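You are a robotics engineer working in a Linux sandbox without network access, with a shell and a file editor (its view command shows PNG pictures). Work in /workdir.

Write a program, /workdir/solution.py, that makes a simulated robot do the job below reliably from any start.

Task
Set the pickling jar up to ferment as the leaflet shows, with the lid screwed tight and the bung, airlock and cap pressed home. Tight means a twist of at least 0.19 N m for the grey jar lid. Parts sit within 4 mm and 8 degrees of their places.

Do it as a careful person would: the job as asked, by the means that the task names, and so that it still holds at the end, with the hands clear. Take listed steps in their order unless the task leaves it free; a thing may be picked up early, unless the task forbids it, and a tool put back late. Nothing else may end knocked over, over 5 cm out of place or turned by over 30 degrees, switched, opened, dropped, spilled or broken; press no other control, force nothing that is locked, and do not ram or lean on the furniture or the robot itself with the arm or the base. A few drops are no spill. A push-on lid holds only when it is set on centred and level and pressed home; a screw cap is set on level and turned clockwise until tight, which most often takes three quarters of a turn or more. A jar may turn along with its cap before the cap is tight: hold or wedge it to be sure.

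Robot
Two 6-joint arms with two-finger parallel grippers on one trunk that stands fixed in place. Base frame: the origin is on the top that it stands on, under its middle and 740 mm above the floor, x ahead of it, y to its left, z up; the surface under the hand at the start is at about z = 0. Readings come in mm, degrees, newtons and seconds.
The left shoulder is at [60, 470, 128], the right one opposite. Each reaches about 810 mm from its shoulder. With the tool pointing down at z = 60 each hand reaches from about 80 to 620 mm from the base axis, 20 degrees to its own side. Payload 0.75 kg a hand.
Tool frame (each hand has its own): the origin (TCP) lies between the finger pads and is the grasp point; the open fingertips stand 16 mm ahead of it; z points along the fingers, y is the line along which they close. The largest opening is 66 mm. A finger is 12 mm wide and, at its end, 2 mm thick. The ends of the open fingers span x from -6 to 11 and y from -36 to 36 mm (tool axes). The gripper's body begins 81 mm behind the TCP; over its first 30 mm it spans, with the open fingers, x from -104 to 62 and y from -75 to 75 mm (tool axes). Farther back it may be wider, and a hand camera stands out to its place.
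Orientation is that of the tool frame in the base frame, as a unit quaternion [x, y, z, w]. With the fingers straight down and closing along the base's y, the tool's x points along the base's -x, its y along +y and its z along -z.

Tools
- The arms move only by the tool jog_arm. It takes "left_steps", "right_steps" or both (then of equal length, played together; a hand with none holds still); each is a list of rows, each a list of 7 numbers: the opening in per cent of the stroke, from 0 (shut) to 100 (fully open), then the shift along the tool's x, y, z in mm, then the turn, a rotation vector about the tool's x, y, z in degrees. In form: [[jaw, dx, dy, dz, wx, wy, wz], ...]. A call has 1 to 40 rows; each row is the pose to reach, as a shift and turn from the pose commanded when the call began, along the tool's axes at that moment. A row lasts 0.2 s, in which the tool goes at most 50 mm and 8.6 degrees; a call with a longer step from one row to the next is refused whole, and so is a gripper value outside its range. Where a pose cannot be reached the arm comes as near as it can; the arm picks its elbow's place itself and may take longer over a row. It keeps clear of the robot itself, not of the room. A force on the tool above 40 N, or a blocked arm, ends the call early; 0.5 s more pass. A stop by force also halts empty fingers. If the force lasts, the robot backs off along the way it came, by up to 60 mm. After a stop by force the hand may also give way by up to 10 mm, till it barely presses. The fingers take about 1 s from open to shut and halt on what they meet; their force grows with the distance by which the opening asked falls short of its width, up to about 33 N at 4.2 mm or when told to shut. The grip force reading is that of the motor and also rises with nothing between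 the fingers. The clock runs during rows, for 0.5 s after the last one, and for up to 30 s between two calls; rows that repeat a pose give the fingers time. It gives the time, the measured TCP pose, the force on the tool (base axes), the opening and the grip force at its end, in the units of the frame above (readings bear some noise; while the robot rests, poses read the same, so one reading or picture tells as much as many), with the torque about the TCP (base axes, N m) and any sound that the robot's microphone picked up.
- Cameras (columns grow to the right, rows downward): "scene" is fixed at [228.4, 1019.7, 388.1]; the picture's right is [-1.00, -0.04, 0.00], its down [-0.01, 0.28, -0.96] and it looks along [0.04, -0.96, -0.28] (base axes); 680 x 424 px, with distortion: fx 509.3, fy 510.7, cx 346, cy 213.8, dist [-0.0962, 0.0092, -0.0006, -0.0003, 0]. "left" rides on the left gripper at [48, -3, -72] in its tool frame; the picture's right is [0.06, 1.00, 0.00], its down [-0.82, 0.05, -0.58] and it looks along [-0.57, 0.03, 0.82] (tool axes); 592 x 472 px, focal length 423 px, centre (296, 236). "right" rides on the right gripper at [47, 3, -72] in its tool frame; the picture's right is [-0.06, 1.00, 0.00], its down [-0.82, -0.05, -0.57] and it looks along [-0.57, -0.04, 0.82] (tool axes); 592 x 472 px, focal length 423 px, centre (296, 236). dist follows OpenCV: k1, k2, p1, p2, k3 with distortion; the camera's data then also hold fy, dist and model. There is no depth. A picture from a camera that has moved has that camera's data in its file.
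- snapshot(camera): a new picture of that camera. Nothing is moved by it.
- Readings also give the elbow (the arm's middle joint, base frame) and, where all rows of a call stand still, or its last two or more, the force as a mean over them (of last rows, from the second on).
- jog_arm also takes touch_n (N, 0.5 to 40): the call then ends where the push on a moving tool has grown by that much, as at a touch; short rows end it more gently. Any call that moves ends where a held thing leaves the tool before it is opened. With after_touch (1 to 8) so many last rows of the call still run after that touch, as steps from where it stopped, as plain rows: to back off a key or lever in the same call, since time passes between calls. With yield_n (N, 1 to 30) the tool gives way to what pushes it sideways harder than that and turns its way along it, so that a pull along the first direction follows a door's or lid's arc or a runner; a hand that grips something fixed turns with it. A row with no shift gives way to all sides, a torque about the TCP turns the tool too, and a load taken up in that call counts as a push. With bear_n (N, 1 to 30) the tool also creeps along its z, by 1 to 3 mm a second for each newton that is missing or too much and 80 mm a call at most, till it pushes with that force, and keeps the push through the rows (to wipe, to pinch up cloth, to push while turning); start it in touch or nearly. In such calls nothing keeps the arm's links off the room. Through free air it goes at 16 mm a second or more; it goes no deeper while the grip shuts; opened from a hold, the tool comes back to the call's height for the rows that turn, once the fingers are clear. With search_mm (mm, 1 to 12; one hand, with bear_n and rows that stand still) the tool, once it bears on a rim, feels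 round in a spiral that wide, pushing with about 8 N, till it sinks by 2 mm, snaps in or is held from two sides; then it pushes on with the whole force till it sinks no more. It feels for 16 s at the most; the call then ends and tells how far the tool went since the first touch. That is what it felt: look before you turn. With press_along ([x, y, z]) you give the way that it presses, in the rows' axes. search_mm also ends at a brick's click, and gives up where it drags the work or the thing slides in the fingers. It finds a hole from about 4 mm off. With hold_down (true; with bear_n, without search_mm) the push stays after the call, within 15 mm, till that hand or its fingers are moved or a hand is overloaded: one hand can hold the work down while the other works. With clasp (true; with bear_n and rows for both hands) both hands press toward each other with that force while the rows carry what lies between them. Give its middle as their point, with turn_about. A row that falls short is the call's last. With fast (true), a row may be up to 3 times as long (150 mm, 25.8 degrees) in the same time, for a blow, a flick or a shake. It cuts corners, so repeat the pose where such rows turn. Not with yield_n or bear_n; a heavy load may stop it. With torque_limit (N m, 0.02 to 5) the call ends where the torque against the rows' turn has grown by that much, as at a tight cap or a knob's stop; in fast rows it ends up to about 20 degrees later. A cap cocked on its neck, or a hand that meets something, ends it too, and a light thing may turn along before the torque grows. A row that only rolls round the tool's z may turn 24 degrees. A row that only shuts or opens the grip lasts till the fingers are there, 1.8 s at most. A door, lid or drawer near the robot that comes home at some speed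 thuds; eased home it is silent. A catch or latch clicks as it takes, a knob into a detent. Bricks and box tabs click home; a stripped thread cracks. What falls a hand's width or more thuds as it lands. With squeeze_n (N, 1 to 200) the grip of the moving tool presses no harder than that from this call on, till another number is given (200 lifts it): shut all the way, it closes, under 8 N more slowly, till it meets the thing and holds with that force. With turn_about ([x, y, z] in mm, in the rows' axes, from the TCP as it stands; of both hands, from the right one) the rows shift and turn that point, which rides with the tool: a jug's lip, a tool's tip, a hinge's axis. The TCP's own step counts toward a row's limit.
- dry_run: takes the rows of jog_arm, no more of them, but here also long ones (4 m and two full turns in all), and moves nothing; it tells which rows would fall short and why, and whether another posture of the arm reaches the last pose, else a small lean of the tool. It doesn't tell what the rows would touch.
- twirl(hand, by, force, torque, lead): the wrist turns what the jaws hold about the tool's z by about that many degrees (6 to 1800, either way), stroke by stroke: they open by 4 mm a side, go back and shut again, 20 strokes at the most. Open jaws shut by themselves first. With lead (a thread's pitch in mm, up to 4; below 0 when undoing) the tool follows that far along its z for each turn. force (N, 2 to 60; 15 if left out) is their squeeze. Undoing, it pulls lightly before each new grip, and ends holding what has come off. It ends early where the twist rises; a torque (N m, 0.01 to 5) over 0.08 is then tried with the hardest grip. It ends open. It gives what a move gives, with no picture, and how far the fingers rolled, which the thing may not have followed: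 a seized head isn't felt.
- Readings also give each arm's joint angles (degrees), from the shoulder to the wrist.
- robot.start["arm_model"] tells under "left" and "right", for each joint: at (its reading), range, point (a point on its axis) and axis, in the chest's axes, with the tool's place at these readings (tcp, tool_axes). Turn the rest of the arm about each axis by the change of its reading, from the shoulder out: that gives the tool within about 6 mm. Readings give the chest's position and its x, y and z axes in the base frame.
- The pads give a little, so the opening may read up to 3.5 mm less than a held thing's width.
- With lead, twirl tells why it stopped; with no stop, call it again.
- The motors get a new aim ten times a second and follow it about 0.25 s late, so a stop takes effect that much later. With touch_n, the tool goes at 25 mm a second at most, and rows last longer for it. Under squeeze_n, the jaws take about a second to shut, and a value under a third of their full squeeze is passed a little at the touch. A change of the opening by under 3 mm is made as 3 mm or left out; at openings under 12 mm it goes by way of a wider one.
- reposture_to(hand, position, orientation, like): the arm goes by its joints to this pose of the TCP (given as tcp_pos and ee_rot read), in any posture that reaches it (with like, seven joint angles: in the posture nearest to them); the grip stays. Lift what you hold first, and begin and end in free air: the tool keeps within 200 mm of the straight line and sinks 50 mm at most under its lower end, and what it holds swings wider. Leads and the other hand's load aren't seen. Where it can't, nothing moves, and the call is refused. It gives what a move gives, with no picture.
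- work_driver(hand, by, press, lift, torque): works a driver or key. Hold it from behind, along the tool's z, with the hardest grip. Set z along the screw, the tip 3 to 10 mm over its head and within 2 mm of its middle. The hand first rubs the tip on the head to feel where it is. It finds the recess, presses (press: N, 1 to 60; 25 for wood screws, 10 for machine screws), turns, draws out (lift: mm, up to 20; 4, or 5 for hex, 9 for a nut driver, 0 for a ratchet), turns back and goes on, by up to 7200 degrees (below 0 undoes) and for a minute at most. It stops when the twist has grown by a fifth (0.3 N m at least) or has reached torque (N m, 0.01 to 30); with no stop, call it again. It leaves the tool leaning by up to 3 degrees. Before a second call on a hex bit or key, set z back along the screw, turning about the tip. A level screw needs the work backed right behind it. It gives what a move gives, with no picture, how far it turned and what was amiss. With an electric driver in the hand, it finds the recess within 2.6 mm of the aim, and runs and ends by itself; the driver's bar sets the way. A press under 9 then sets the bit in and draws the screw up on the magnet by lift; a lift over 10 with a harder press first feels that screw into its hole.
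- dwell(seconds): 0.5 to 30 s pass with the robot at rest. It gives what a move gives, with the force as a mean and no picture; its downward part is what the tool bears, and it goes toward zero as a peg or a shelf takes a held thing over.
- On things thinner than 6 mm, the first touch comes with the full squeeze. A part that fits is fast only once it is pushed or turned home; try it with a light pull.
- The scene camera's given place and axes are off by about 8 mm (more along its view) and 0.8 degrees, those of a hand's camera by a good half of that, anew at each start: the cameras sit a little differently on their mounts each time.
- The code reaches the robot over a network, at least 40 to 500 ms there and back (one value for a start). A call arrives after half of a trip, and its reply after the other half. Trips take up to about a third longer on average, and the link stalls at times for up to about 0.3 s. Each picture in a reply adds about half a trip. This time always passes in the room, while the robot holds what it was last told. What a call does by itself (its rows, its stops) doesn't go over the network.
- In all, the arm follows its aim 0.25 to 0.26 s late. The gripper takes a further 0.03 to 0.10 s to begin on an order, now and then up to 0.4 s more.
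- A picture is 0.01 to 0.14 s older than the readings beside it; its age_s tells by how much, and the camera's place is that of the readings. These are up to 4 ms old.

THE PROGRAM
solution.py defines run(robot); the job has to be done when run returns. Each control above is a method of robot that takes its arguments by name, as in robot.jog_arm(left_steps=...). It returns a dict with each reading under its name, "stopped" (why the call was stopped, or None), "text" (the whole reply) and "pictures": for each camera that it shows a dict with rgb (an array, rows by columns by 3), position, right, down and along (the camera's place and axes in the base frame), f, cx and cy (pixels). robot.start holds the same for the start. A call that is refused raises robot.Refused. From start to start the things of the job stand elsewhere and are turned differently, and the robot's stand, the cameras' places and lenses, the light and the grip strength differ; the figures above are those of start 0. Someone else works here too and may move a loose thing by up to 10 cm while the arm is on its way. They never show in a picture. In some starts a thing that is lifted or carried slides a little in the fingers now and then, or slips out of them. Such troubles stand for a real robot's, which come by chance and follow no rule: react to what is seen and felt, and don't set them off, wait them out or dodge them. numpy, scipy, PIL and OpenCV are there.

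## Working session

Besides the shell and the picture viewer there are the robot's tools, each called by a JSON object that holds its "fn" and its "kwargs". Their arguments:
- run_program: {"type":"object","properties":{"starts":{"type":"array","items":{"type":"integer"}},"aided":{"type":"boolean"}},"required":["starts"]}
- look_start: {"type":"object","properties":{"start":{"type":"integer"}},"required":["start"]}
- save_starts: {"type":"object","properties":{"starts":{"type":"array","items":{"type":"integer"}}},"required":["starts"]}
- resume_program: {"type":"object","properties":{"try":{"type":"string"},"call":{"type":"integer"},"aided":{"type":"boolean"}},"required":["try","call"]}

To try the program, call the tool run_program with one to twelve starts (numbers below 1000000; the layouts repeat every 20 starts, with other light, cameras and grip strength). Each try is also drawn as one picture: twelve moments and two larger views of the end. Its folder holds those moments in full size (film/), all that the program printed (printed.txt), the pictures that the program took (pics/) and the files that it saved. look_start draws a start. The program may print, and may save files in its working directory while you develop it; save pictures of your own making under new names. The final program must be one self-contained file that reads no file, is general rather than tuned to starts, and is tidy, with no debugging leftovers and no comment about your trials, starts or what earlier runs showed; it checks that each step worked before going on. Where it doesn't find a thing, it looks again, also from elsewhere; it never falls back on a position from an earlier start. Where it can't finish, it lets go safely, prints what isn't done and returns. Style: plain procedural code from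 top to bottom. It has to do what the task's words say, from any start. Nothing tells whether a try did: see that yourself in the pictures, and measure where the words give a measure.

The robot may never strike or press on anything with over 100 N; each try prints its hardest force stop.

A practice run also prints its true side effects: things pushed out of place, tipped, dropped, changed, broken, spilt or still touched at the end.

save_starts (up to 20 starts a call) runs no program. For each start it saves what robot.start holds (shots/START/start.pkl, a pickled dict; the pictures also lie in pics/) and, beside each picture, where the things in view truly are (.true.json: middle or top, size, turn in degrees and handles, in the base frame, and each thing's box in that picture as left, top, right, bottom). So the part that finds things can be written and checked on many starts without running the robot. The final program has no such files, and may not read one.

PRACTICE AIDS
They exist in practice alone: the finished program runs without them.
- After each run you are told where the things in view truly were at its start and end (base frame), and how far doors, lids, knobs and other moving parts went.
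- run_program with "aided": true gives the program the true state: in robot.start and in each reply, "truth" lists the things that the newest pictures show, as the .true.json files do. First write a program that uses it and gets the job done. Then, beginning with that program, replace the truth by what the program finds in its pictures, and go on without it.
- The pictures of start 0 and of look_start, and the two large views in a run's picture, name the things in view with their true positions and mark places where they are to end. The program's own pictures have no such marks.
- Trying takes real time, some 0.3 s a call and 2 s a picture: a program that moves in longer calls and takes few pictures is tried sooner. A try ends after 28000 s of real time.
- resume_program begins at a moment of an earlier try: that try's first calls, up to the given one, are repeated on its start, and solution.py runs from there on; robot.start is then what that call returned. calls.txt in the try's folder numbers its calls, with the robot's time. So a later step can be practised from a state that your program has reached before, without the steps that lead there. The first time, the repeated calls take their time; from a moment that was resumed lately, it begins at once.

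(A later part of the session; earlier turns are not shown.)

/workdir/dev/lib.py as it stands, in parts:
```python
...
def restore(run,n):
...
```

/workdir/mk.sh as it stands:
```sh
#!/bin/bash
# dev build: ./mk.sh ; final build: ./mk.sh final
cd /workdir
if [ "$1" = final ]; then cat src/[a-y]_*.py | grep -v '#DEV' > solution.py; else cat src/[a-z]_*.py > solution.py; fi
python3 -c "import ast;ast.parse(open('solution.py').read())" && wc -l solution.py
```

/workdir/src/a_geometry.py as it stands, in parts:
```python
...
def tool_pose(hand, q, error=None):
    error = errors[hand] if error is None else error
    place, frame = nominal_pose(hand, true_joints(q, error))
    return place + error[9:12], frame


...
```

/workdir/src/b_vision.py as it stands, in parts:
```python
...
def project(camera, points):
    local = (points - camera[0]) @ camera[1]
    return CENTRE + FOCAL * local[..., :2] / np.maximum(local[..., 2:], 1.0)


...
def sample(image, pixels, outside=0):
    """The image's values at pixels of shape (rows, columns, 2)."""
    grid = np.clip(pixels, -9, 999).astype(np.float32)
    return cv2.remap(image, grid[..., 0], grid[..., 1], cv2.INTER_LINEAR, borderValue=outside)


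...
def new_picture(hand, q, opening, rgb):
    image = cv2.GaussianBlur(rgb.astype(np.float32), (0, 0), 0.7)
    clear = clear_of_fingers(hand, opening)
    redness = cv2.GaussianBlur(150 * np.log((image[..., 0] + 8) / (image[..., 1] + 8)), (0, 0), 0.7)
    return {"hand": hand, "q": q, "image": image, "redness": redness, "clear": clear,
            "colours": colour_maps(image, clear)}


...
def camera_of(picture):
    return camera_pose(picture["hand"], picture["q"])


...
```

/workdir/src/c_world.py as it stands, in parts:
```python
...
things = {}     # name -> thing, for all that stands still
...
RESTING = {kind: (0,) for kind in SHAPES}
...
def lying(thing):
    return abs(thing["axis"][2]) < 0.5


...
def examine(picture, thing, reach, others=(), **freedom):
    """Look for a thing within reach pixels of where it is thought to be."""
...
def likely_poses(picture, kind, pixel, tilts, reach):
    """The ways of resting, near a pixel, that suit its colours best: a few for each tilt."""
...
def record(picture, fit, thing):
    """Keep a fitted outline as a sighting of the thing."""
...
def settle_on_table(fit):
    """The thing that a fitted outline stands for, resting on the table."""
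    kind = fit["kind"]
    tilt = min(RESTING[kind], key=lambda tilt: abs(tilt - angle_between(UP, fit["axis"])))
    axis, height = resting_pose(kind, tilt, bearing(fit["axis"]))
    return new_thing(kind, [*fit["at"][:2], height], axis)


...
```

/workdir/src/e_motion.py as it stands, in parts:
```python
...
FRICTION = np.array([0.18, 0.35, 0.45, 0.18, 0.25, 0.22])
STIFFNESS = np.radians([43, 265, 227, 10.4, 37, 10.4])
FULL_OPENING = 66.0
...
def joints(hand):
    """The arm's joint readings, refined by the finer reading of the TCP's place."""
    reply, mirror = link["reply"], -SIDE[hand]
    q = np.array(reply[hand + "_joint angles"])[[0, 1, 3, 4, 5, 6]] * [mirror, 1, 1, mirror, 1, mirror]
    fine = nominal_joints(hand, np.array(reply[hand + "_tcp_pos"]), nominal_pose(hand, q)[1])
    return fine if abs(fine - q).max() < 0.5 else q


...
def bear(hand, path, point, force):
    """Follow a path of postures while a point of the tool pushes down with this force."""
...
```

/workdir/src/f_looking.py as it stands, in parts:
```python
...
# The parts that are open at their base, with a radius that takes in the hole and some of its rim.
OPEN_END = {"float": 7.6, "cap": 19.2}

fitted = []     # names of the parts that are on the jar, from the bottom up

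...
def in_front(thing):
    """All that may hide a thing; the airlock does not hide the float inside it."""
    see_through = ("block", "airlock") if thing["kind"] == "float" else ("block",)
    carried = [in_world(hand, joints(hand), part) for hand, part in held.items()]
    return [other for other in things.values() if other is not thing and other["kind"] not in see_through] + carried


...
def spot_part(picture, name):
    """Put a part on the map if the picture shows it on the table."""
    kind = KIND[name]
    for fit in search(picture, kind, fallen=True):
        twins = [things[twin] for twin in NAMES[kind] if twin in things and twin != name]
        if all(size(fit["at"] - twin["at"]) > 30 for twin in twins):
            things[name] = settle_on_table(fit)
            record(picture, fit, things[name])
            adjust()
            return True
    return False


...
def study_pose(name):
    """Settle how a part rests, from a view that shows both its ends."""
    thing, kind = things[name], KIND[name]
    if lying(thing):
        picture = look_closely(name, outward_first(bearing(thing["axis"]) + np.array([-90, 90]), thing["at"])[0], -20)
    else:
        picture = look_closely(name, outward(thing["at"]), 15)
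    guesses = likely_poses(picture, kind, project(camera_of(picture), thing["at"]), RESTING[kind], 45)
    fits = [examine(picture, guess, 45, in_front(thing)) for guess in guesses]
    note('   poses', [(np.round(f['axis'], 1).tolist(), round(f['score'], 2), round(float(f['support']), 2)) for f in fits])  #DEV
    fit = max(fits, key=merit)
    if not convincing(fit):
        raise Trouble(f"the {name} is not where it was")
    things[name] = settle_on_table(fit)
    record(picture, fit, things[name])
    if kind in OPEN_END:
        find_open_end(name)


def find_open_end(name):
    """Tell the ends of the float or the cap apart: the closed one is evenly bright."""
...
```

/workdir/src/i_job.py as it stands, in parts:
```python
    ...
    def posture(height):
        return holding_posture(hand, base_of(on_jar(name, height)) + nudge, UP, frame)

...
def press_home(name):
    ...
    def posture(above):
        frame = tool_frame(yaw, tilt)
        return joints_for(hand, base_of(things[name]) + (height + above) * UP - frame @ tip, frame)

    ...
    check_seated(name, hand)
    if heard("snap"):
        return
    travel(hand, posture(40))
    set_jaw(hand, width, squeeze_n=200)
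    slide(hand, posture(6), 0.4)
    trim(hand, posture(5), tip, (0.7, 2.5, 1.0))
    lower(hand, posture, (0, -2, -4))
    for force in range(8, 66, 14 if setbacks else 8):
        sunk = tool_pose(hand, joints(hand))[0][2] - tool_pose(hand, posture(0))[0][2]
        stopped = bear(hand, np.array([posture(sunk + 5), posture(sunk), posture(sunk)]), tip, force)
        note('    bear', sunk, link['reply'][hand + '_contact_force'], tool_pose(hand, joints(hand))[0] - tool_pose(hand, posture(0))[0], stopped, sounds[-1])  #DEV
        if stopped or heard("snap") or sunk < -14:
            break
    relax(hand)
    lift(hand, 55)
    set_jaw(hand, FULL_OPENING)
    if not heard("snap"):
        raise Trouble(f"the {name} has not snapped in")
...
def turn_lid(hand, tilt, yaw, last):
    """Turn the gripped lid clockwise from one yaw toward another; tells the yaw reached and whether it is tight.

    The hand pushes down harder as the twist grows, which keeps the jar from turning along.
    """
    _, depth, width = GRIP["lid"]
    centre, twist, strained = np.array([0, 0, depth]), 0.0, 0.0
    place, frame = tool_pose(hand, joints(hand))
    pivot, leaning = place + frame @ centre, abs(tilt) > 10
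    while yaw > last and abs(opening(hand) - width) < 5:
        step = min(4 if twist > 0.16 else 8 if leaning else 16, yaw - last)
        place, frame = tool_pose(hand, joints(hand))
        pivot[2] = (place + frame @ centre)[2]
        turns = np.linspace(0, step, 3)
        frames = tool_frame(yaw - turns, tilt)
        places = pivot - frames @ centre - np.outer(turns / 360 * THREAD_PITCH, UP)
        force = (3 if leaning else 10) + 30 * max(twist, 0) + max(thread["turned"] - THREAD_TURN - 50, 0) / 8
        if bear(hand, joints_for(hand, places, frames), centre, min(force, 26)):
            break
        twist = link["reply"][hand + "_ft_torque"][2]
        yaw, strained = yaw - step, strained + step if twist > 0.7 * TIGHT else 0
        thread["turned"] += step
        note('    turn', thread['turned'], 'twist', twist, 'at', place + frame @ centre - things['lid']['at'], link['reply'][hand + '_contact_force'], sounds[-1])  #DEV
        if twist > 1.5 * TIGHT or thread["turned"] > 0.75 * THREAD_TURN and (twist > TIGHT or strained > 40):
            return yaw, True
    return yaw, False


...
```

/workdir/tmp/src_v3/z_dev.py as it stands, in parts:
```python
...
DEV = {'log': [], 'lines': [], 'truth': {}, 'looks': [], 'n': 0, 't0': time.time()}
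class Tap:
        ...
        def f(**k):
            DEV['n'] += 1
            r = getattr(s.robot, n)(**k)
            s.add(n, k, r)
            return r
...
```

```bash
cd /workdir; awk '/plan airlock/{p=1} p' runs/017_start79/notes.txt | cut -c1-260 | head -50
```

```text
[239 344] plan airlock right 52 55.0 0.0 45.0 1.73 None
[241 349]    look r collar:0.79/0.7[ 0.8 -2.2  3. ] bung:0.93/0.8[ 0.3 -1.9  3.2]
[243 353]    look r collar:0.89/0.7[-2.7 -0.7  1.1] bung:0.73/0.8[-2.6 -0.5  0.7]
[245 358]    look r airloc:0.92/0.7[ 0.1  0.5 -1.3]
[247 360]    look r airloc:0.95/0.8[ 0.4  0.1 -0.9]
[249 363] gripped airlock 34.8 [13.2  0.1 16.4] [-0.8 -0.  -0.6]
[251 365]    look l jar:1.00/1.0[ 0.8 -3.5 -2.8]
[253 371]    look r  part 0.91 [12.9 -0.3 16.6] [-46.8   0.1] mine [ -0.5  -0.7 241. ] true [  1.  -1. 258.] tilt 179
[255 373]    look r  part 0.94 [12.8 -0.3 16.6] [-47.    0.1] mine [  0.5   0.9 213.8] true [  2.   1. 231.] tilt 179
[256 373]    look l jar:1.00/1.0[ 1.1 -3.6 -2.9]
[257 375]    after trim base [ 0.1  0.  19.4] tilt [0.4 0.5] F [-0.5, -4.1, -0.2] Mz 0.07 open 34.8
[258 377]     lower 168 miss [-0.8  0.9 -4.5] F -0.1 None
[259 378]     lower 158 miss [-1.   0.2  0.7] F 0.7 None
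[260 381]     lower 155.5 miss [-1.8  0.3 -0.3] F 3.8 None
[261 382]     lower 153.5 miss [-1.   1.6  1.6] F 10.2 None
[261 382]    down base [-0.8  2.1 -0.8] tilt [-0.3 -0.5] F [-0.8, 4.9, 10.2] Mz -0.14 open 34.8
[264 386] press left -75.0 5.0
[267 395]    look l airloc:0.23/0.9[0.3 1.  3. ]
[269 399]    look l bung:0.81/0.2[-4.2 -0.8 11.3] airloc:0.36/1.0[-2.6 -0.1  3.8]
[271 404]    look l bung:0.89/0.3[ 1.2  5.2 12.2] airloc:0.24/1.0[0.4 1.4 1.6]
[273 408]    look l bung:0.59/0.4[-1.8  2.   2.6] airloc:0.27/1.0[-0.3  1.8  1.5]
[273 408] TROUBLE the airlock is not seen in its place
[275 410]    look l jar:1.00/1.0[0.  0.3 4.4] bung:0.72/0.2[-0.7  1.3  4.1] airloc:0.33/1.0[-3.8  4.7  4.2]
[277 413]    look l jar:1.00/1.0[0.1 1.3 2.5] bung:0.89/0.2[ 0.3 -0.2  0.2] airloc:0.39/1.0[-2.6 -0.4  1. ]
[280 421]    look l airloc:0.41/1.0[0.9 1.1 4.8]
[282 423]    look l airloc:0.42/0.7[-0.4  2.   3.7]
[284 427]    look l jar:1.00/0.4[-1.2  1.3 10.4] bung:0.54/0.3[-3.1  2.9  7.7] airloc:0.43/0.5[-0.6  1.7  1. ]
[286 430]    look l bung:0.72/0.3[-0.6  1.  -0.7] airloc:0.34/1.0[-1.1  2.5  3.6]
[288 433]    look l 
[290 435]    look l jar:1.00/0.5[-2.2  2.8  8.1]
[292 439]    look l airloc:0.36/0.5[-1.2 -0.8  4. ]
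[296 451]    look l 
[299 458]    look l 
[301 461]    look l bung:0.72/0.2[-3.3  1.5  7.3] airloc:0.32/1.0[ 0.   0.4 -0.3]
[303 466]    look l airloc:0.21/0.8[-0.3 -1.1 -3.1]
[305 469]    look l jar:1.00/0.7[-1.6  0.3  6.2] airloc:0.80/0.2[-3.5  2.1 -1.6]
[305 469] found jar [370.6 138.4  43. ] [0. 0. 1.]
[307 473]    look l jar:1.00/1.0[-2.1  2.1  1.8] bung:0.44/0.6[-6.  -0.6  1.6] airloc:0.33/0.3[ 7.3  5.2 -5.3]
[309 479]    look l jar:0.98/1.0[-1.   0.4  3.1] bung:0.82/0.6[-1.5  1.3  0. ] airloc:0.41/0.4[-1.9 -2.4 -3.1]
[311 485]    look l bung:0.67/0.2[-1.1  1.   1. ] airloc:0.28/1.0[0.3 0.7 0. ]
[313 490]    look l bung:0.65/0.2[1.9 2.2 3.5] airloc:0.30/1.0[-0.5 -0.3 -2.1]
[315 493]    look l airloc:0.30/1.0[-0.   0.8 -0.1]
[317 495]    look l jar:0.98/1.0[ 0.  -0.   4.8] collar:0.88/0.7[-0.8  0.4  2. ] bung:0.58/0.9[-2.3  2.3  2.9]
[319 499]    look l jar:0.98/1.0[-0.1  1.6  1.4] collar:0.87/0.7[-1.8 -0.9  2.5] bung:0.68/0.9[ 0.6  0.6 -1. ]
[322 507]    look l collar:0.63/0.7[1.3 0.3 1.8] bung:0.53/1.0[0.5 0.8 1.6]
[324 509]    look l collar:0.53/0.6[0.2 0.9 0.2] bung:0.52/1.0[0.9 0.4 0.1]
[326 512]    look l jar:1.00/0.4[-1.  -0.4  5.7] collar:0.79/0.7[-1.2  0.4  2. ] bung:0.46/0.9[-1.9  1.9  3.4]
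[328 516]    look l collar:0.66/0.7[0.  0.7 1.5] bung:0.60/1.0[-0.9  4.2  7.3]
[330 519]    look l 
[332 521]    look l jar:1.00/0.5[-2.7  3.5  9.1]
```

```bash
cd /workdir; cat dev/show.py; sed -n 60,297p src/b_vision.py; python3 dev/show.py 017_start79 245 247 253 267
```

```text
exec(open('/workdir/dev/lib.py').read())
run=sys.argv[1];D=pickle.load(open(f'/workdir/runs/{run}/dev.pkl','rb'))
ims=[]
for n in map(int,sys.argv[2:]):
    k=min(D['looks'],key=lambda k:abs(k['n']-n));h=k['hand']
    for a,b in zip((things,held,errors,mount),k['before']): a.clear();a.update(b)
    rgb=cv2.imdecode(D['log'][k['i']]['reply']['png'][h],1)[:,:,::-1]
    p=new_picture(h,k['q'],k['opening'],np.ascontiguousarray(rgb))
    ths=[f for f in k['fits'].values() if f['shown']>0]+([k['part']] if k['part'] else [])
    im=draw(p,ths,1,ths);cv2.putText(im,str(k['n']),(5,20),0,.7,(255,255,0),2);ims.append(im)
    print(k['n'],{n:(round(f['score'],2),round(f['shown'],2),round(float(f['support']),2)) for n,f in k['fits'].items()})
while len(ims)%3 and len(ims)>3: ims.append(0*ims[0])
cv2.imwrite('/workdir/tmp/show.png',np.vstack([np.hstack(ims[i:i+3]) for i in range(0,len(ims),3)])[:,:,::-1])
    """Points on the thing's rings and walls, from its middle, with their tangents."""
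    kind, axis = thing["kind"], thing["axis"]
    profile, view = PROFILE[kind], eye - thing["at"]
    toward = view - (view @ axis) * axis
    first, second = unit(toward), np.cross(axis, unit(toward))
    scale = FOCAL / size(view)
    points, tangents = [], []
    for r, z in profile[SHAPES[kind][2]]:
        count = int(np.clip(1.5 * r * scale, 16, 90))
        phase = (np.arange(count)[:, None] + 0.5) * 2 * np.pi / count
        spokes = np.cos(phase) * first + np.sin(phase) * second
        points.append(r * spokes + z * axis)
        tangents.append(np.cross(axis, spokes))
    for i, j in SHAPES[kind][3]:
        lean = profile[i, 0] / size(toward)
        count = int(np.clip(abs(profile[i, 1] - profile[j, 1]) * scale * size(toward) / size(view) / 4, 2, 24))
        heights = np.linspace(profile[i, 1], profile[j, 1], 2 * count + 1)[1::2, None]
        for side in (1, -1) if lean < 0.95 else ():
            spoke = lean * first + side * np.sqrt(1 - lean * lean) * second
            points.append(profile[i, 0] * spoke + heights * axis)
            tangents.append(np.tile(side * axis, (count, 1)))
    return np.concatenate(points), np.concatenate(tangents)


# ------------------------------------------------------------------ pictures

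def project(camera, points):
    local = (points - camera[0]) @ camera[1]
    return CENTRE + FOCAL * local[..., :2] / np.maximum(local[..., 2:], 1.0)


def ray(camera, pixel):
    return unit(camera[1] @ np.r_[(pixel - CENTRE) / FOCAL, 1.0])


def sample(image, pixels, outside=0):
    """The image's values at pixels of shape (rows, columns, 2)."""
    grid = np.clip(pixels, -9, 999).astype(np.float32)
    return cv2.remap(image, grid[..., 0], grid[..., 1], cv2.INTER_LINEAR, borderValue=outside)


def finger_pixels(hand, opening, place):
    """The corners of both fingers in the picture of a camera at this place on the tool."""
    corners = np.array([(FINGER_EDGE + [0, opening / 2, 0]) * [1, side, 1] for side in (-1, 1)])
    return project((place, CAMERA_TURN[hand]), corners)


def clear_of_fingers(hand, opening):
    mask = np.zeros((HEIGHT, WIDTH), np.uint8)
    for side, corners in zip((-1, 1), finger_pixels(hand, opening, mount[hand])):
        edge = CENTRE[0] + side * 900
        polygon = np.vstack([corners, [edge, 900], [edge, corners[0, 1] - 15], corners[0] - [0, 15]])
        cv2.fillPoly(mask, [np.round(polygon).astype(np.int32)], 1)
    mask[[0, -1]] = mask[:, [0, -1]] = 1
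    return (cv2.dilate(mask, np.ones((9, 9), np.uint8)) == 0).astype(np.float32)


def colour_maps(image, clear):
    """How much each pixel looks like each colour, judged against the table's wood."""
    logs = np.log(image + 4)
    a, b, light = logs[..., 0] - logs[..., 1], logs[..., 1] - logs[..., 2], logs.mean(2)
    wood = (a > 0.22) & (a < 0.6) & (abs(b - a - 0.07) < 0.15) & (light > 3.6) & (clear > 0)
    base = [np.median(c[wood]) for c in (a, b, light)] if wood.sum() > 8000 else (0.38, 0.45, 4.55)
    a, b, light = a - base[0], b - base[1], light - base[2]
    warm, green = a + b, b - a
    neutral = ramp(-warm, 0.25, 0.45) * ramp(warm, -1.3, -1.0) * ramp(-abs(green), -0.28, -0.18)
    maps = {
        "wood": ramp(-abs(warm + 0.25 * light), -0.35, -0.25) * ramp(-abs(green), -0.14, -0.09),
        "red": ramp(-green, 0.3, 0.55),
        "orange": ramp(warm + 0.4 * light, 0.18, 0.36) * ramp(-abs(green), -0.4, -0.25),
        "green": ramp(green, 0.4, 0.65) * ramp(-a, 0.25, 0.45),
        "blue": ramp(-warm, 0.95, 1.25) * ramp(-b, 0.4, 0.6),
        "olive": ramp(green, 0.08, 0.18) * ramp(-a, 0.08, 0.2),
        "tan": ramp(green, 0.06, 0.12) * ramp(-green, -0.4, -0.3) * ramp(warm, -0.5, -0.35) * ramp(light, -0.5, -0.2),
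        "grey": neutral * ramp(-light, -0.5, -0.25),
        "pale": neutral * ramp(light, -0.3, 0.1),
        "clear": neutral * ramp(light, -0.6, -0.2) * ramp(-warm, 0.4, 0.6),
        "neutral": neutral,
    }
    return {name: (values * clear).astype(np.float32) for name, values in maps.items()}


def new_picture(hand, q, opening, rgb):
    image = cv2.GaussianBlur(rgb.astype(np.float32), (0, 0), 0.7)
    clear = clear_of_fingers(hand, opening)
    redness = cv2.GaussianBlur(150 * np.log((image[..., 0] + 8) / (image[..., 1] + 8)), (0, 0), 0.7)
    return {"hand": hand, "q": q, "image": image, "redness": redness, "clear": clear,
            "colours": colour_maps(image, clear)}


def edge_image(picture, kind):
    """The glass jar has no firm edge but where its green foot meets the wood."""
    return picture["redness" if kind == "jar" else "image"]


def contrast(before, after):
    """How unlike two samples are; samples of one channel count only where they rise."""
    if before.ndim == 2:
        return np.maximum(after - before, 0) / 10
    return size(after - before) / np.sqrt((after + before).mean(-1) / 2 + 8)


def camera_of(picture):
    return camera_pose(picture["hand"], picture["q"])


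def find_edges(image, pixels, normals, reach):
    """The strongest edge near each pixel along its normal: offset and strength (0 to 1)."""
    steps = np.arange(-reach - 1, reach + 1.01, 0.5)
    line = pixels[:, None] + normals[:, None] * steps[:, None]
    tangents = (normals[:, ::-1] * [-1, 1])[:, None]
    values = sum(sample(image, line + k * tangents) for k in (-1, 0, 1)) / 3
    slope = size(values[:, 2:] - values[:, :-2]) if image.ndim == 3 else values[:, 2:] - values[:, :-2]
    peaks = (slope[:, 1:-1] >= slope[:, :-2]) & (slope[:, 1:-1] > slope[:, 2:])
    score = slope[:, 1:-1] * peaks * np.exp(-0.75 * (steps[2:-2] / reach) ** 2)
    rows, best = np.arange(len(pixels)), score.argmax(1) + 1
    before, peak, after = (slope[rows, best + k] for k in (-1, 0, 1))
    offset = steps[best + 1] + np.clip(0.25 * (before - after) / np.minimum(before - 2 * peak + after, -1e-6), -1, 1)
    return offset, ramp(contrast(values[:, :-2], values[:, 2:])[rows, best], 0.2, 1) * (score.max(1) > 0)


def measure_mount(hand, images, opening):
    """Find the camera's place on the tool from the dark fingers in its pictures."""
    image = np.sort([rgb.max(2) for rgb in images], 0)[-2].astype(np.float32)
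    image = cv2.GaussianBlur(np.minimum(130 * image / np.median(image[:100]), 130), (0, 0), 1.0)
    parts = np.array([[0, t] for t in np.linspace(0.72, 0.97, 12)] + [[1, t] for t in np.linspace(0.2, 0.8, 8)]
                     + [[2, t] for t in np.linspace(0.03, 0.6, 16)])
    edge, along = parts[:, 0].astype(int), parts[:, 1:]

    def edge_pixels(shift):
        corners = finger_pixels(hand, opening, CAMERA_PLACE[hand] + shift)
        tangents = unit(corners[:, edge + 1] - corners[:, edge])
        outward = tangents[..., ::-1] * [1, -1] * np.array([1, -1])[:, None, None]
        return (corners[:, edge] * (1 - along) + corners[:, edge + 1] * along).reshape(-1, 2), outward.reshape(-1, 2)

    def step_up(shift):
        pixels, outward = edge_pixels(shift)
        return np.diff(sample(image, pixels[:, None] + outward[:, None] * [[-6], [6]], 60)).sum()

    grid = np.stack(np.meshgrid(*[np.arange(-12, 12.1, 1.5)] * 3), -1).reshape(-1, 3)
    shift = max(grid, key=step_up)
    for reach in (8, 4, 2):
        pixels, outward = edge_pixels(shift)
        offset, strength = find_edges(image, pixels, outward, reach)
        target, weight = pixels + outward * offset[:, None], strength * 4 / reach
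        shift, _ = least_squares(
            lambda x: (np.sum((edge_pixels(x)[0] - target) * outward, 1) * weight)[:, None], shift, [5, 5, 5], 3)
    mount[hand] = CAMERA_PLACE[hand] + shift


def silhouette(thing, camera):
    profile, spokes = PROFILE[thing["kind"]], spokes_about(thing["axis"])
    rings = thing["at"] + profile[:, :1, None] * spokes + profile[:, 1:, None] * thing["axis"]
    rings = np.round(np.clip(project(camera, rings), -3000, 3000)).astype(np.int32)
    following = np.roll(rings, -1, 0)
    mask = np.zeros((HEIGHT, WIDTH), np.uint8)
    for face in np.stack([rings[:, :-1], rings[:, 1:], following[:, 1:], following[:, :-1]], 2).reshape(-1, 4, 2):
        cv2.fillConvexPoly(mask, face, 1)
    return mask


def match_colour(picture, thing, reach, clear=None):
    """Slide the thing's silhouette over its colour: the best score and the pixel of its middle."""
    camera = camera_of(picture)
    clear = picture["clear"] if clear is None else clear
    inside = silhouette(thing, camera)
    middle = project(camera, thing["at"])
    if inside.sum() < 60:
        return 0.0, middle
    grown = cv2.dilate(inside, np.ones((13, 13), np.uint8))
    band = grown - cv2.dilate(inside, np.ones((3, 3), np.uint8))
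    x, y, w, h = cv2.boundingRect(grown)
    colour = picture["colours"][SHAPES[thing["kind"]][0]] * clear

    def total(image, mask):
        window = np.pad(image, reach)[y:y + h + 2 * reach, x:x + w + 2 * reach]
        return cv2.matchTemplate(window, mask[y:y + h, x:x + w].astype(np.float32), cv2.TM_CCORR)

    score = (total(colour, inside) / np.maximum(total(clear, inside), 0.4 * inside.sum())
             - total(colour, band) / np.maximum(total(clear, band), 0.3 * band.sum() + 1))
    _, best, _, place = cv2.minMaxLoc(score)
    return best, middle + place - reach


def visible_outline(picture, camera, thing, others):
    """The outline points that the picture shows: offsets, pixels, normals, and their share of all."""
    offsets, tangents = outline(thing, camera[0])
    facing = ~hidden(thing["at"] + offsets, camera[0], [thing])
    pixels = project(camera, thing["at"] + offsets)
    used = facing & (sample(picture["clear"], pixels[None])[0] > 0.9)
    used[used] = ~hidden(thing["at"] + offsets[used], camera[0], others)
    normals = unit(project(camera, thing["at"] + offsets + 0.1 * tangents) - pixels)[:, ::-1] * [-1, 1]
    return offsets[used], pixels[used], normals[used], used.sum() / max(facing.sum(), 1)


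def match_edges(picture, thing, others, reach):
    """The shift, within reach pixels, that lays the thing's outline best on the picture's edges."""
    _, pixels, normals, _ = visible_outline(picture, camera_of(picture), thing, others)
    if len(pixels) < 12:
        return np.zeros(2)
    steps = np.arange(-reach, reach + 0.1, 1.5)
    shifts = np.stack(np.meshgrid(steps, steps), -1).reshape(-1, 2)
    image, places = edge_image(picture, thing["kind"]), pixels + shifts[:, None]
    steepness = contrast(sample(image, places - 1.5 * normals), sample(image, places + 1.5 * normals))
    score = np.mean(np.minimum(steepness, 4) * sample(picture["clear"], places), 1)
    return shifts[np.argmax(score * (1 - 0.1 * (size(shifts) / reach) ** 2))]


def fit_outline(picture, thing, others, play=(6, 6, 6), lean=0.01, reaches=(5, 3, 2, 1.5)):
    """Move a thing until its outline lies on the picture's edges.

    play is how far it may be off across and along the view, lean how far its axis may be.
    The result tells the share of the outline in view, and the share of that on an edge.
    """
    camera = camera_of(picture)
    view = unit(thing["at"] - camera[0])
    shifts, leans = np.vstack([across(view), view]), across(thing["axis"])
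    x = np.zeros(5)
    for reach in reaches:
        turn = rotation(x[3:] @ leans)
        fit = dict(thing, at=thing["at"] + x[:3] @ shifts, axis=turn @ thing["axis"])
        offsets, pixels, normals, shown = visible_outline(picture, camera, fit, others)
        if len(pixels) < 12:
            return dict(thing, shown=0.0, support=0.0)
        offset, strength = find_edges(edge_image(picture, thing["kind"]), pixels, normals, reach)
        target, upright = pixels + normals * offset[:, None], offsets @ turn

        def misses(y):
            points = thing["at"] + y[:3] @ shifts + upright @ rotation(y[3:] @ leans).T
            return np.sum((project(camera, points) - target) * normals, 1)

        weight = np.sqrt(strength) * 5 / reach
        x, covariance = least_squares(lambda y: (misses(y) * weight)[:, None], x, [*play, lean, lean], 3)
    near = abs(misses(x)) < 0.7 + FOCAL * 0.15 / size(thing["at"] - camera[0])
    return dict(thing, at=thing["at"] + x[:3] @ shifts, axis=rotation(x[3:] @ leans) @ thing["axis"], shown=shown,
                covariance=6 * shifts.T @ covariance[:3, :3] @ shifts, support=np.mean(near * ramp(strength, 0, 0.4)))


245 {'airlock': (0.87, np.float64(0.73), 0.92)}
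247 {'airlock': (0.9, np.float64(0.75), 0.95)}
253 {}
267 {'jar': (0.0, 0.0, 0.0), 'float': (0.0, 0.0, 0.0), 'cap': (0.93, np.float64(1.0), 0.97), 'plate': (0.6, 0.0, 0.0), 'first weight': (0.6, 0.0, 0.0), 'second weight': (0.6, 0.0, 0.0), 'lid': (0.6, np.float64(0.22), 0.78), 'collar': (0.6, np.float64(0.2), 0.54), 'bung': (0.6, 0.0, 0.0), 'airlock': (0.6, np.float64(0.93), 0.23)}
```

View /workdir/tmp/show.png

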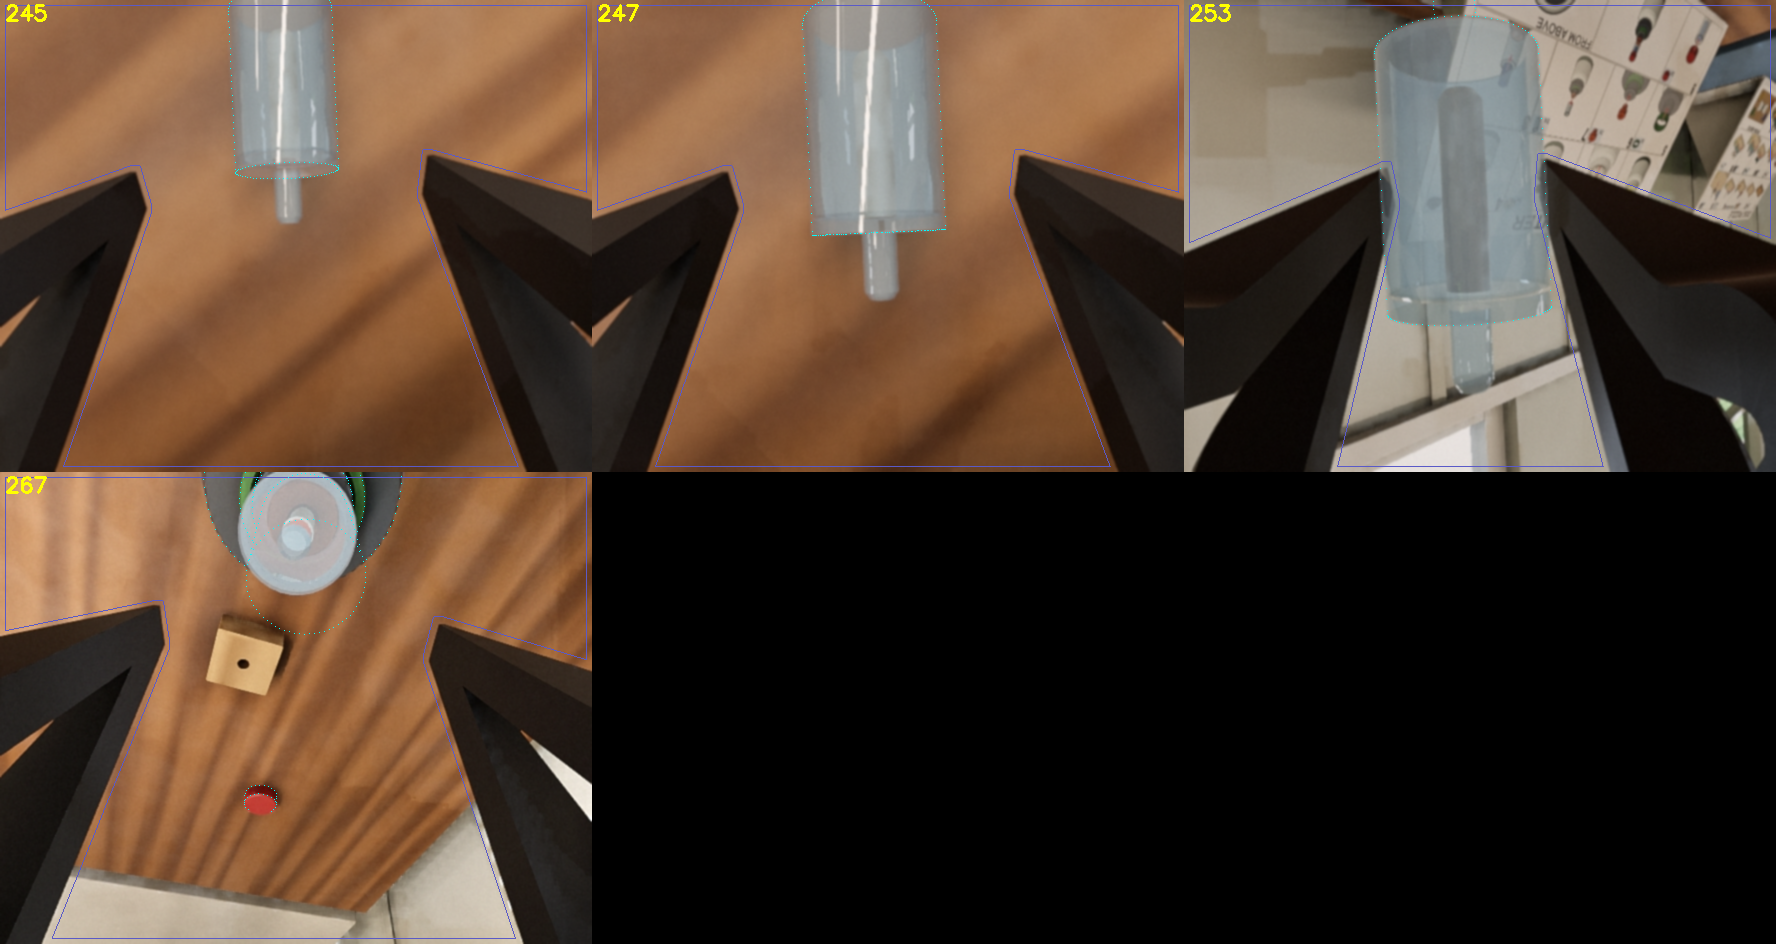

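```bash
cd /workdir; grep -B4 "plan airlock" runs/017_start79/notes.txt | cut -c1-330; grep -h "poses" runs/01[67]_start*/notes.txt | cut -c1-300;  python3 dev/show.py 017_start79 237 239
```

```text
[236 337]    seated bung 0.87 0.94392526 [-0.2  0.2  1. ]
[236 337] placed bung mine [ -0.4   0.8 160.1] true [([0.0, 0.0, 161.0], 0, -7.0)] jar [367.0, 137.0, 63.0] -76.0
[239 344]    look r airloc:0.98/1.0[-0.1 -0.2  0.5]
[239 344]    poses [([-0.8, 0.7, -0.0], 0.73, 0.42), ([-0.8, 0.6, -0.0], 0.71, 0.41), ([0.8, -0.6, 0.0], 0.74, 0.81), ([0.8, -0.6, 0.0], 0.74, 0.81), ([-0.0, -0.0, -1.0], 0.54, 0.22)]
[239 344] plan airlock right 52 55.0 0.0 45.0 1.73 None
[337 560]    poses [([-0.9, 0.3, -0.0], 0.84, 1.0), ([0.9, -0.3, 0.0], 0.82, 0.83), ([-0.9, 0.5, -0.1], 0.67, 0.38), ([0.9, -0.3, 0.0], 0.82, 0.83), ([-0.0, -0.0, -1.0], 0.53, 0.31)]
[245 384]    poses [([0.9, 0.5, -0.0], 0.97, 0.97), ([-0.9, -0.5, 0.0], 0.89, 0.83), ([-0.7, -0.7, 0.1], 0.61, 0.24), ([-0.9, -0.5, 0.0], 0.89, 0.83), ([-0.0, 0.0, -1.0], 0.6, 0.25)]
[481 782]    poses [([-0.0, -0.0, 1.0], 0.87, 0.83), ([-0.9, -0.5, 0.0], 0.52, 0.49), ([0.9, 0.5, -0.0], 0.52, 0.4), ([-1.0, -0.3, 0.0], 0.48, 0.44), ([0.9, 0.5, -0.0], 0.52, 0.4)]
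[653 1093]    poses [([-0.0, 0.0, 1.0], 0.85, 0.47), ([-0.9, -0.0, 0.4], 0.89, 0.95), ([-0.9, -0.0, 0.4], 0.87, 0.95), ([-0.5, -0.6, 0.6], 0.87, 0.66), ([0.9, -0.0, 0.5], 0.58, 0.38), ([-0.3, -0.9, 0.1], 0.86, 0.52), ([0.8, 0.6, -0.1], 0.83, 0.42), ([-0.5, -0.9, 0.1], 0.83, 0.49), ([0.3, 1.0, -0.0],
[74 128]    poses [([-0.0, 0.0, 1.0], 0.82, 0.96), ([-0.8, 0.6, -0.0], 0.71, 0.49), ([0.7, -0.7, -0.0], 0.71, 0.52), ([-0.9, 0.5, -0.0], 0.7, 0.47), ([0.7, -0.7, -0.0], 0.71, 0.52)]
[279 426]    poses [([0.9, 0.4, -0.0], 0.81, 0.93), ([-0.9, -0.4, 0.0], 0.82, 0.89), ([1.0, 0.3, -0.0], 0.64, 0.36), ([-0.9, -0.4, 0.0], 0.82, 0.89), ([-0.0, 0.0, -1.0], 0.55, 0.35)]
[267 501]    poses [([0.5, 0.9, -0.0], 0.95, 0.92), ([-0.5, -0.9, 0.0], 0.86, 0.82), ([-0.7, -0.7, 0.1], 0.63, 0.26), ([-0.5, -0.9, 0.0], 0.86, 0.82), ([0.0, -0.0, -1.0], 0.55, 0.28)]
[255 394]    poses [([1.0, -0.3, -0.0], 0.91, 0.86), ([-0.9, 0.3, 0.0], 0.86, 0.86), ([-0.9, 0.5, 0.0], 0.66, 0.35), ([-0.9, 0.3, 0.0], 0.86, 0.86), ([0.0, -0.0, -1.0], 0.55, 0.31)]
[320 498]    poses [([-0.0, -0.0, 1.0], 0.92, 0.99), ([-0.7, -0.7, 0.1], 0.86, 0.44), ([0.7, 0.7, -0.1], 0.87, 0.49), ([0.8, 0.6, -0.2], 0.76, 0.57), ([0.7, 0.7, -0.1], 0.87, 0.49), ([0.0, 0.0, -1.0], 0.91, 0.99)]
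[260 466]    poses [([-0.0, -1.0, -0.0], 0.95, 0.99), ([0.0, 1.0, 0.0], 0.86, 0.82), ([-0.2, -1.0, -0.2], 0.62, 0.33), ([0.0, 1.0, 0.0], 0.86, 0.82), ([-0.0, 0.0, -1.0], 0.54, 0.36)]
[239 344]    poses [([-0.8, 0.7, -0.0], 0.73, 0.42), ([-0.8, 0.6, -0.0], 0.71, 0.41), ([0.8, -0.6, 0.0], 0.74, 0.81), ([0.8, -0.6, 0.0], 0.74, 0.81), ([-0.0, -0.0, -1.0], 0.54, 0.22)]
[509 801]    poses [([0.8, -0.5, -0.0], 0.94, 0.98), ([-0.8, 0.5, 0.0], 0.89, 0.93), ([-0.7, 0.7, 0.0], 0.62, 0.27), ([-0.8, 0.5, 0.0], 0.89, 0.93), ([-0.0, -0.0, -1.0], 0.6, 0.27)]
236 {'jar': (0.0, 0.0, 0.0), 'float': (0.83, np.float64(1.0), 0.97), 'cap': (0.0, 0.0, 0.0), 'plate': (0.6, 0.0, 0.0), 'first weight': (0.6, 0.0, 0.0), 'second weight': (0.6, 0.0, 0.0), 'lid': (0.6, np.float64(0.62), 0.86), 'collar': (0.6, np.float64(0.6), 0.61), 'bung': (0.6, np.float64(1.0), 0.94)}
239 {'airlock': (0.97, np.float64(1.0), 0.98)}
```

View /workdir/tmp/show.png

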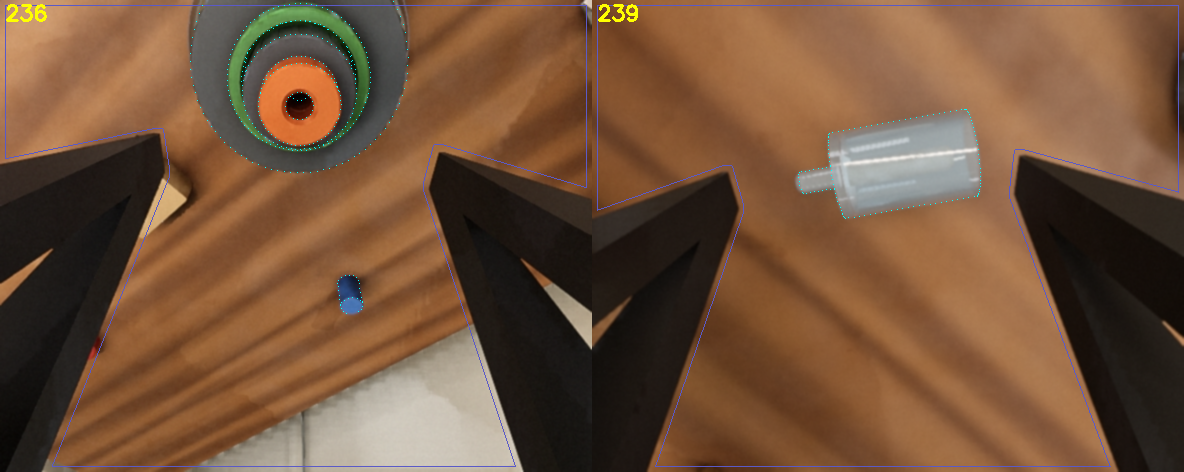

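```bash
cd /workdir; cp -r src tmp/src_v4; python3 - <<'E'
import re
def sub(f,a,b):
    s=open(f).read();assert s.count(a)==1,(f,a,s.count(a));open(f,'w').write(s.replace(a,b))
sub('src/e_motion.py','STIFFNESS = np.radians([43, 265, 227, 10.4, 37, 10.4])','STIFFNESS = np.radians([43, 265, 227, 200, 200, 200])')
sub('src/i_job.py','''    for force in range(8, 66, 14 if setbacks else 8):
        sunk = tool_pose(hand, joints(hand))[0][2] - tool_pose(hand, posture(0))[0][2]
        stopped = bear(hand, np.array([posture(sunk + 5), posture(sunk), posture(sunk)]), tip, force)''','''    for force in range(14, 70, 12 if setbacks else 7):
        sunk = tool_pose(hand, joints(hand))[0][2] - tool_pose(hand, posture(0))[0][2]
        stopped = bear(hand, np.array([posture(sunk)] * 3), tip, force)''')
sub('src/i_job.py','force = (3 if leaning else 10) + 30','force = (7 if leaning else 10) + 30')
sub('src/f_looking.py','''    guesses = likely_poses(picture, kind, project(camera_of(picture), thing["at"]), RESTING[kind], 45)
    fits = [examine(picture, guess, 45, in_front(thing)) for guess in guesses]
''','''    guesses = likely_poses(picture, kind, project(camera_of(picture), thing["at"]), RESTING[kind], 45)
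    fits = [examine(picture, guess, 45, in_front(thing), reaches=(12, 8, 5, 3, 2, 1.5)) for guess in guesses]
    fits.append(examine(picture, thing, 12, in_front(thing)))
''')
sub('src/f_looking.py','''    things[name] = settle_on_table(fit)
    record(picture, fit, things[name])
    if kind in OPEN_END:
        find_open_end(name)
''','''    if kind == "airlock" and lying(fit):
        fit = find_stem(picture, fit)
    things[name] = settle_on_table(fit)
    record(picture, fit, things[name])
    if kind in OPEN_END:
        find_open_end(name)


def find_stem(picture, fit):
    """Tell the ends of the lying airlock apart: its stem sticks out of the cup at one of them."""
    cup = fit["at"] + STEM / 2 * fit["axis"]
    stems = cup + np.multiply.outer(np.outer([-1, 1], np.linspace(32, 42, 8)), fit["axis"])
    behind, ahead = sample(picture["colours"]["neutral"], project(camera_of(picture), stems)).mean(1)
    note('   stem', behind, ahead)  #DEV
    return dict(fit, at=2 * cup - fit["at"], axis=-fit["axis"]) if ahead > behind + 0.2 else fit
''')
sub('src/f_looking.py','''OPEN_END = {"float": 7.6, "cap": 19.2}
''','''OPEN_END = {"float": 7.6, "cap": 19.2}
STEM = 18       # the length of the airlock's stem
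''')
E
cat > dev/t_stem.py <<'E'
exec(open('/workdir/dev/lib.py').read())
import re
def note(*a): print('      ',*a)
for run in sorted(glob.glob('runs/01[67]_start*')):
    for l in open(run+'/notes.txt'):
        m=re.match(r'\[(\d+) \d+\] +poses \[\(\[\S+ \S+ -?0.[01]\]',l)
        if not m: continue
        D,k=restore(run[5:],int(m[1]));h=k['hand']
        if 'airlock' not in things or 'airlock' not in k['fits']: continue
        rgb=cv2.imdecode(D['log'][k['i']]['reply']['png'][h],1)[:,:,::-1]
        picture=new_picture(h,k['q'],k['opening'],np.ascontiguousarray(rgb));thing=things['airlock'];kind='airlock'
        guesses = likely_poses(picture, kind, project(camera_of(picture), thing["at"]), RESTING[kind], 45)
        fits = [examine(picture, guess, 45, in_front(thing), reaches=(12, 8, 5, 3, 2, 1.5)) for guess in guesses]
        print(run,[(round(float(f['axis']@thing['axis']),2),round(f['score'],2),round(float(f['support']),2)) for f in fits])
        find_stem(picture,max(fits,key=merit))
E
python3 dev/t_stem.py
```

```text
runs/017_start62 [(1.0, 0.84, 1.0), (-1.0, 0.82, 0.83), (-1.0, 0.69, 0.83), (-1.0, 0.82, 0.83), (0.0, 0.53, 0.31)]
          stem 1.0 0.1219679
runs/017_start63 [(1.0, 0.98, 0.95), (-1.0, 0.89, 0.83), (-1.0, 0.61, 0.61), (-1.0, 0.89, 0.83), (-0.0, 0.6, 0.25)]
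          stem 1.0 0.125
runs/017_start68 [(1.0, 0.81, 0.97), (-1.0, 0.82, 0.89), (1.0, 0.64, 0.97), (-1.0, 0.82, 0.89), (-0.0, 0.54, 0.29)]
          stem 1.0 0.16372952
runs/017_start70 [(1.0, 0.95, 0.92), (-1.0, 0.86, 0.82), (-1.0, 0.63, 0.83), (-1.0, 0.86, 0.82), (0.0, 0.54, 0.36)]
          stem 1.0 0.03515625
runs/017_start71 [(1.0, 0.91, 0.85), (-1.0, 0.86, 0.87), (-1.0, 0.66, 0.85), (-1.0, 0.86, 0.87), (-0.0, 0.55, 0.28)]
          stem 1.0 0.18858945
runs/017_start75 [(1.0, 0.95, 0.99), (-1.0, 0.86, 0.82), (0.99, 0.62, 0.48), (-1.0, 0.86, 0.82), (0.0, 0.54, 0.3)]
          stem 1.0 0.03515625
runs/017_start79 [(1.0, 0.73, 0.99), (-1.0, 0.73, 0.82), (1.0, 0.71, 0.98), (-1.0, 0.73, 0.82), (0.0, 0.54, 0.2)]
          stem 1.0 0.09978963
runs/017_start86 [(1.0, 0.94, 0.97), (-1.0, 0.89, 0.93), (-1.0, 0.63, 0.93), (-1.0, 0.89, 0.93), (-0.0, 0.6, 0.27)]
          stem 1.0 0.15000544
```

```bash
cd /workdir; ./mk.sh
```

```text
1985 solution.py
```

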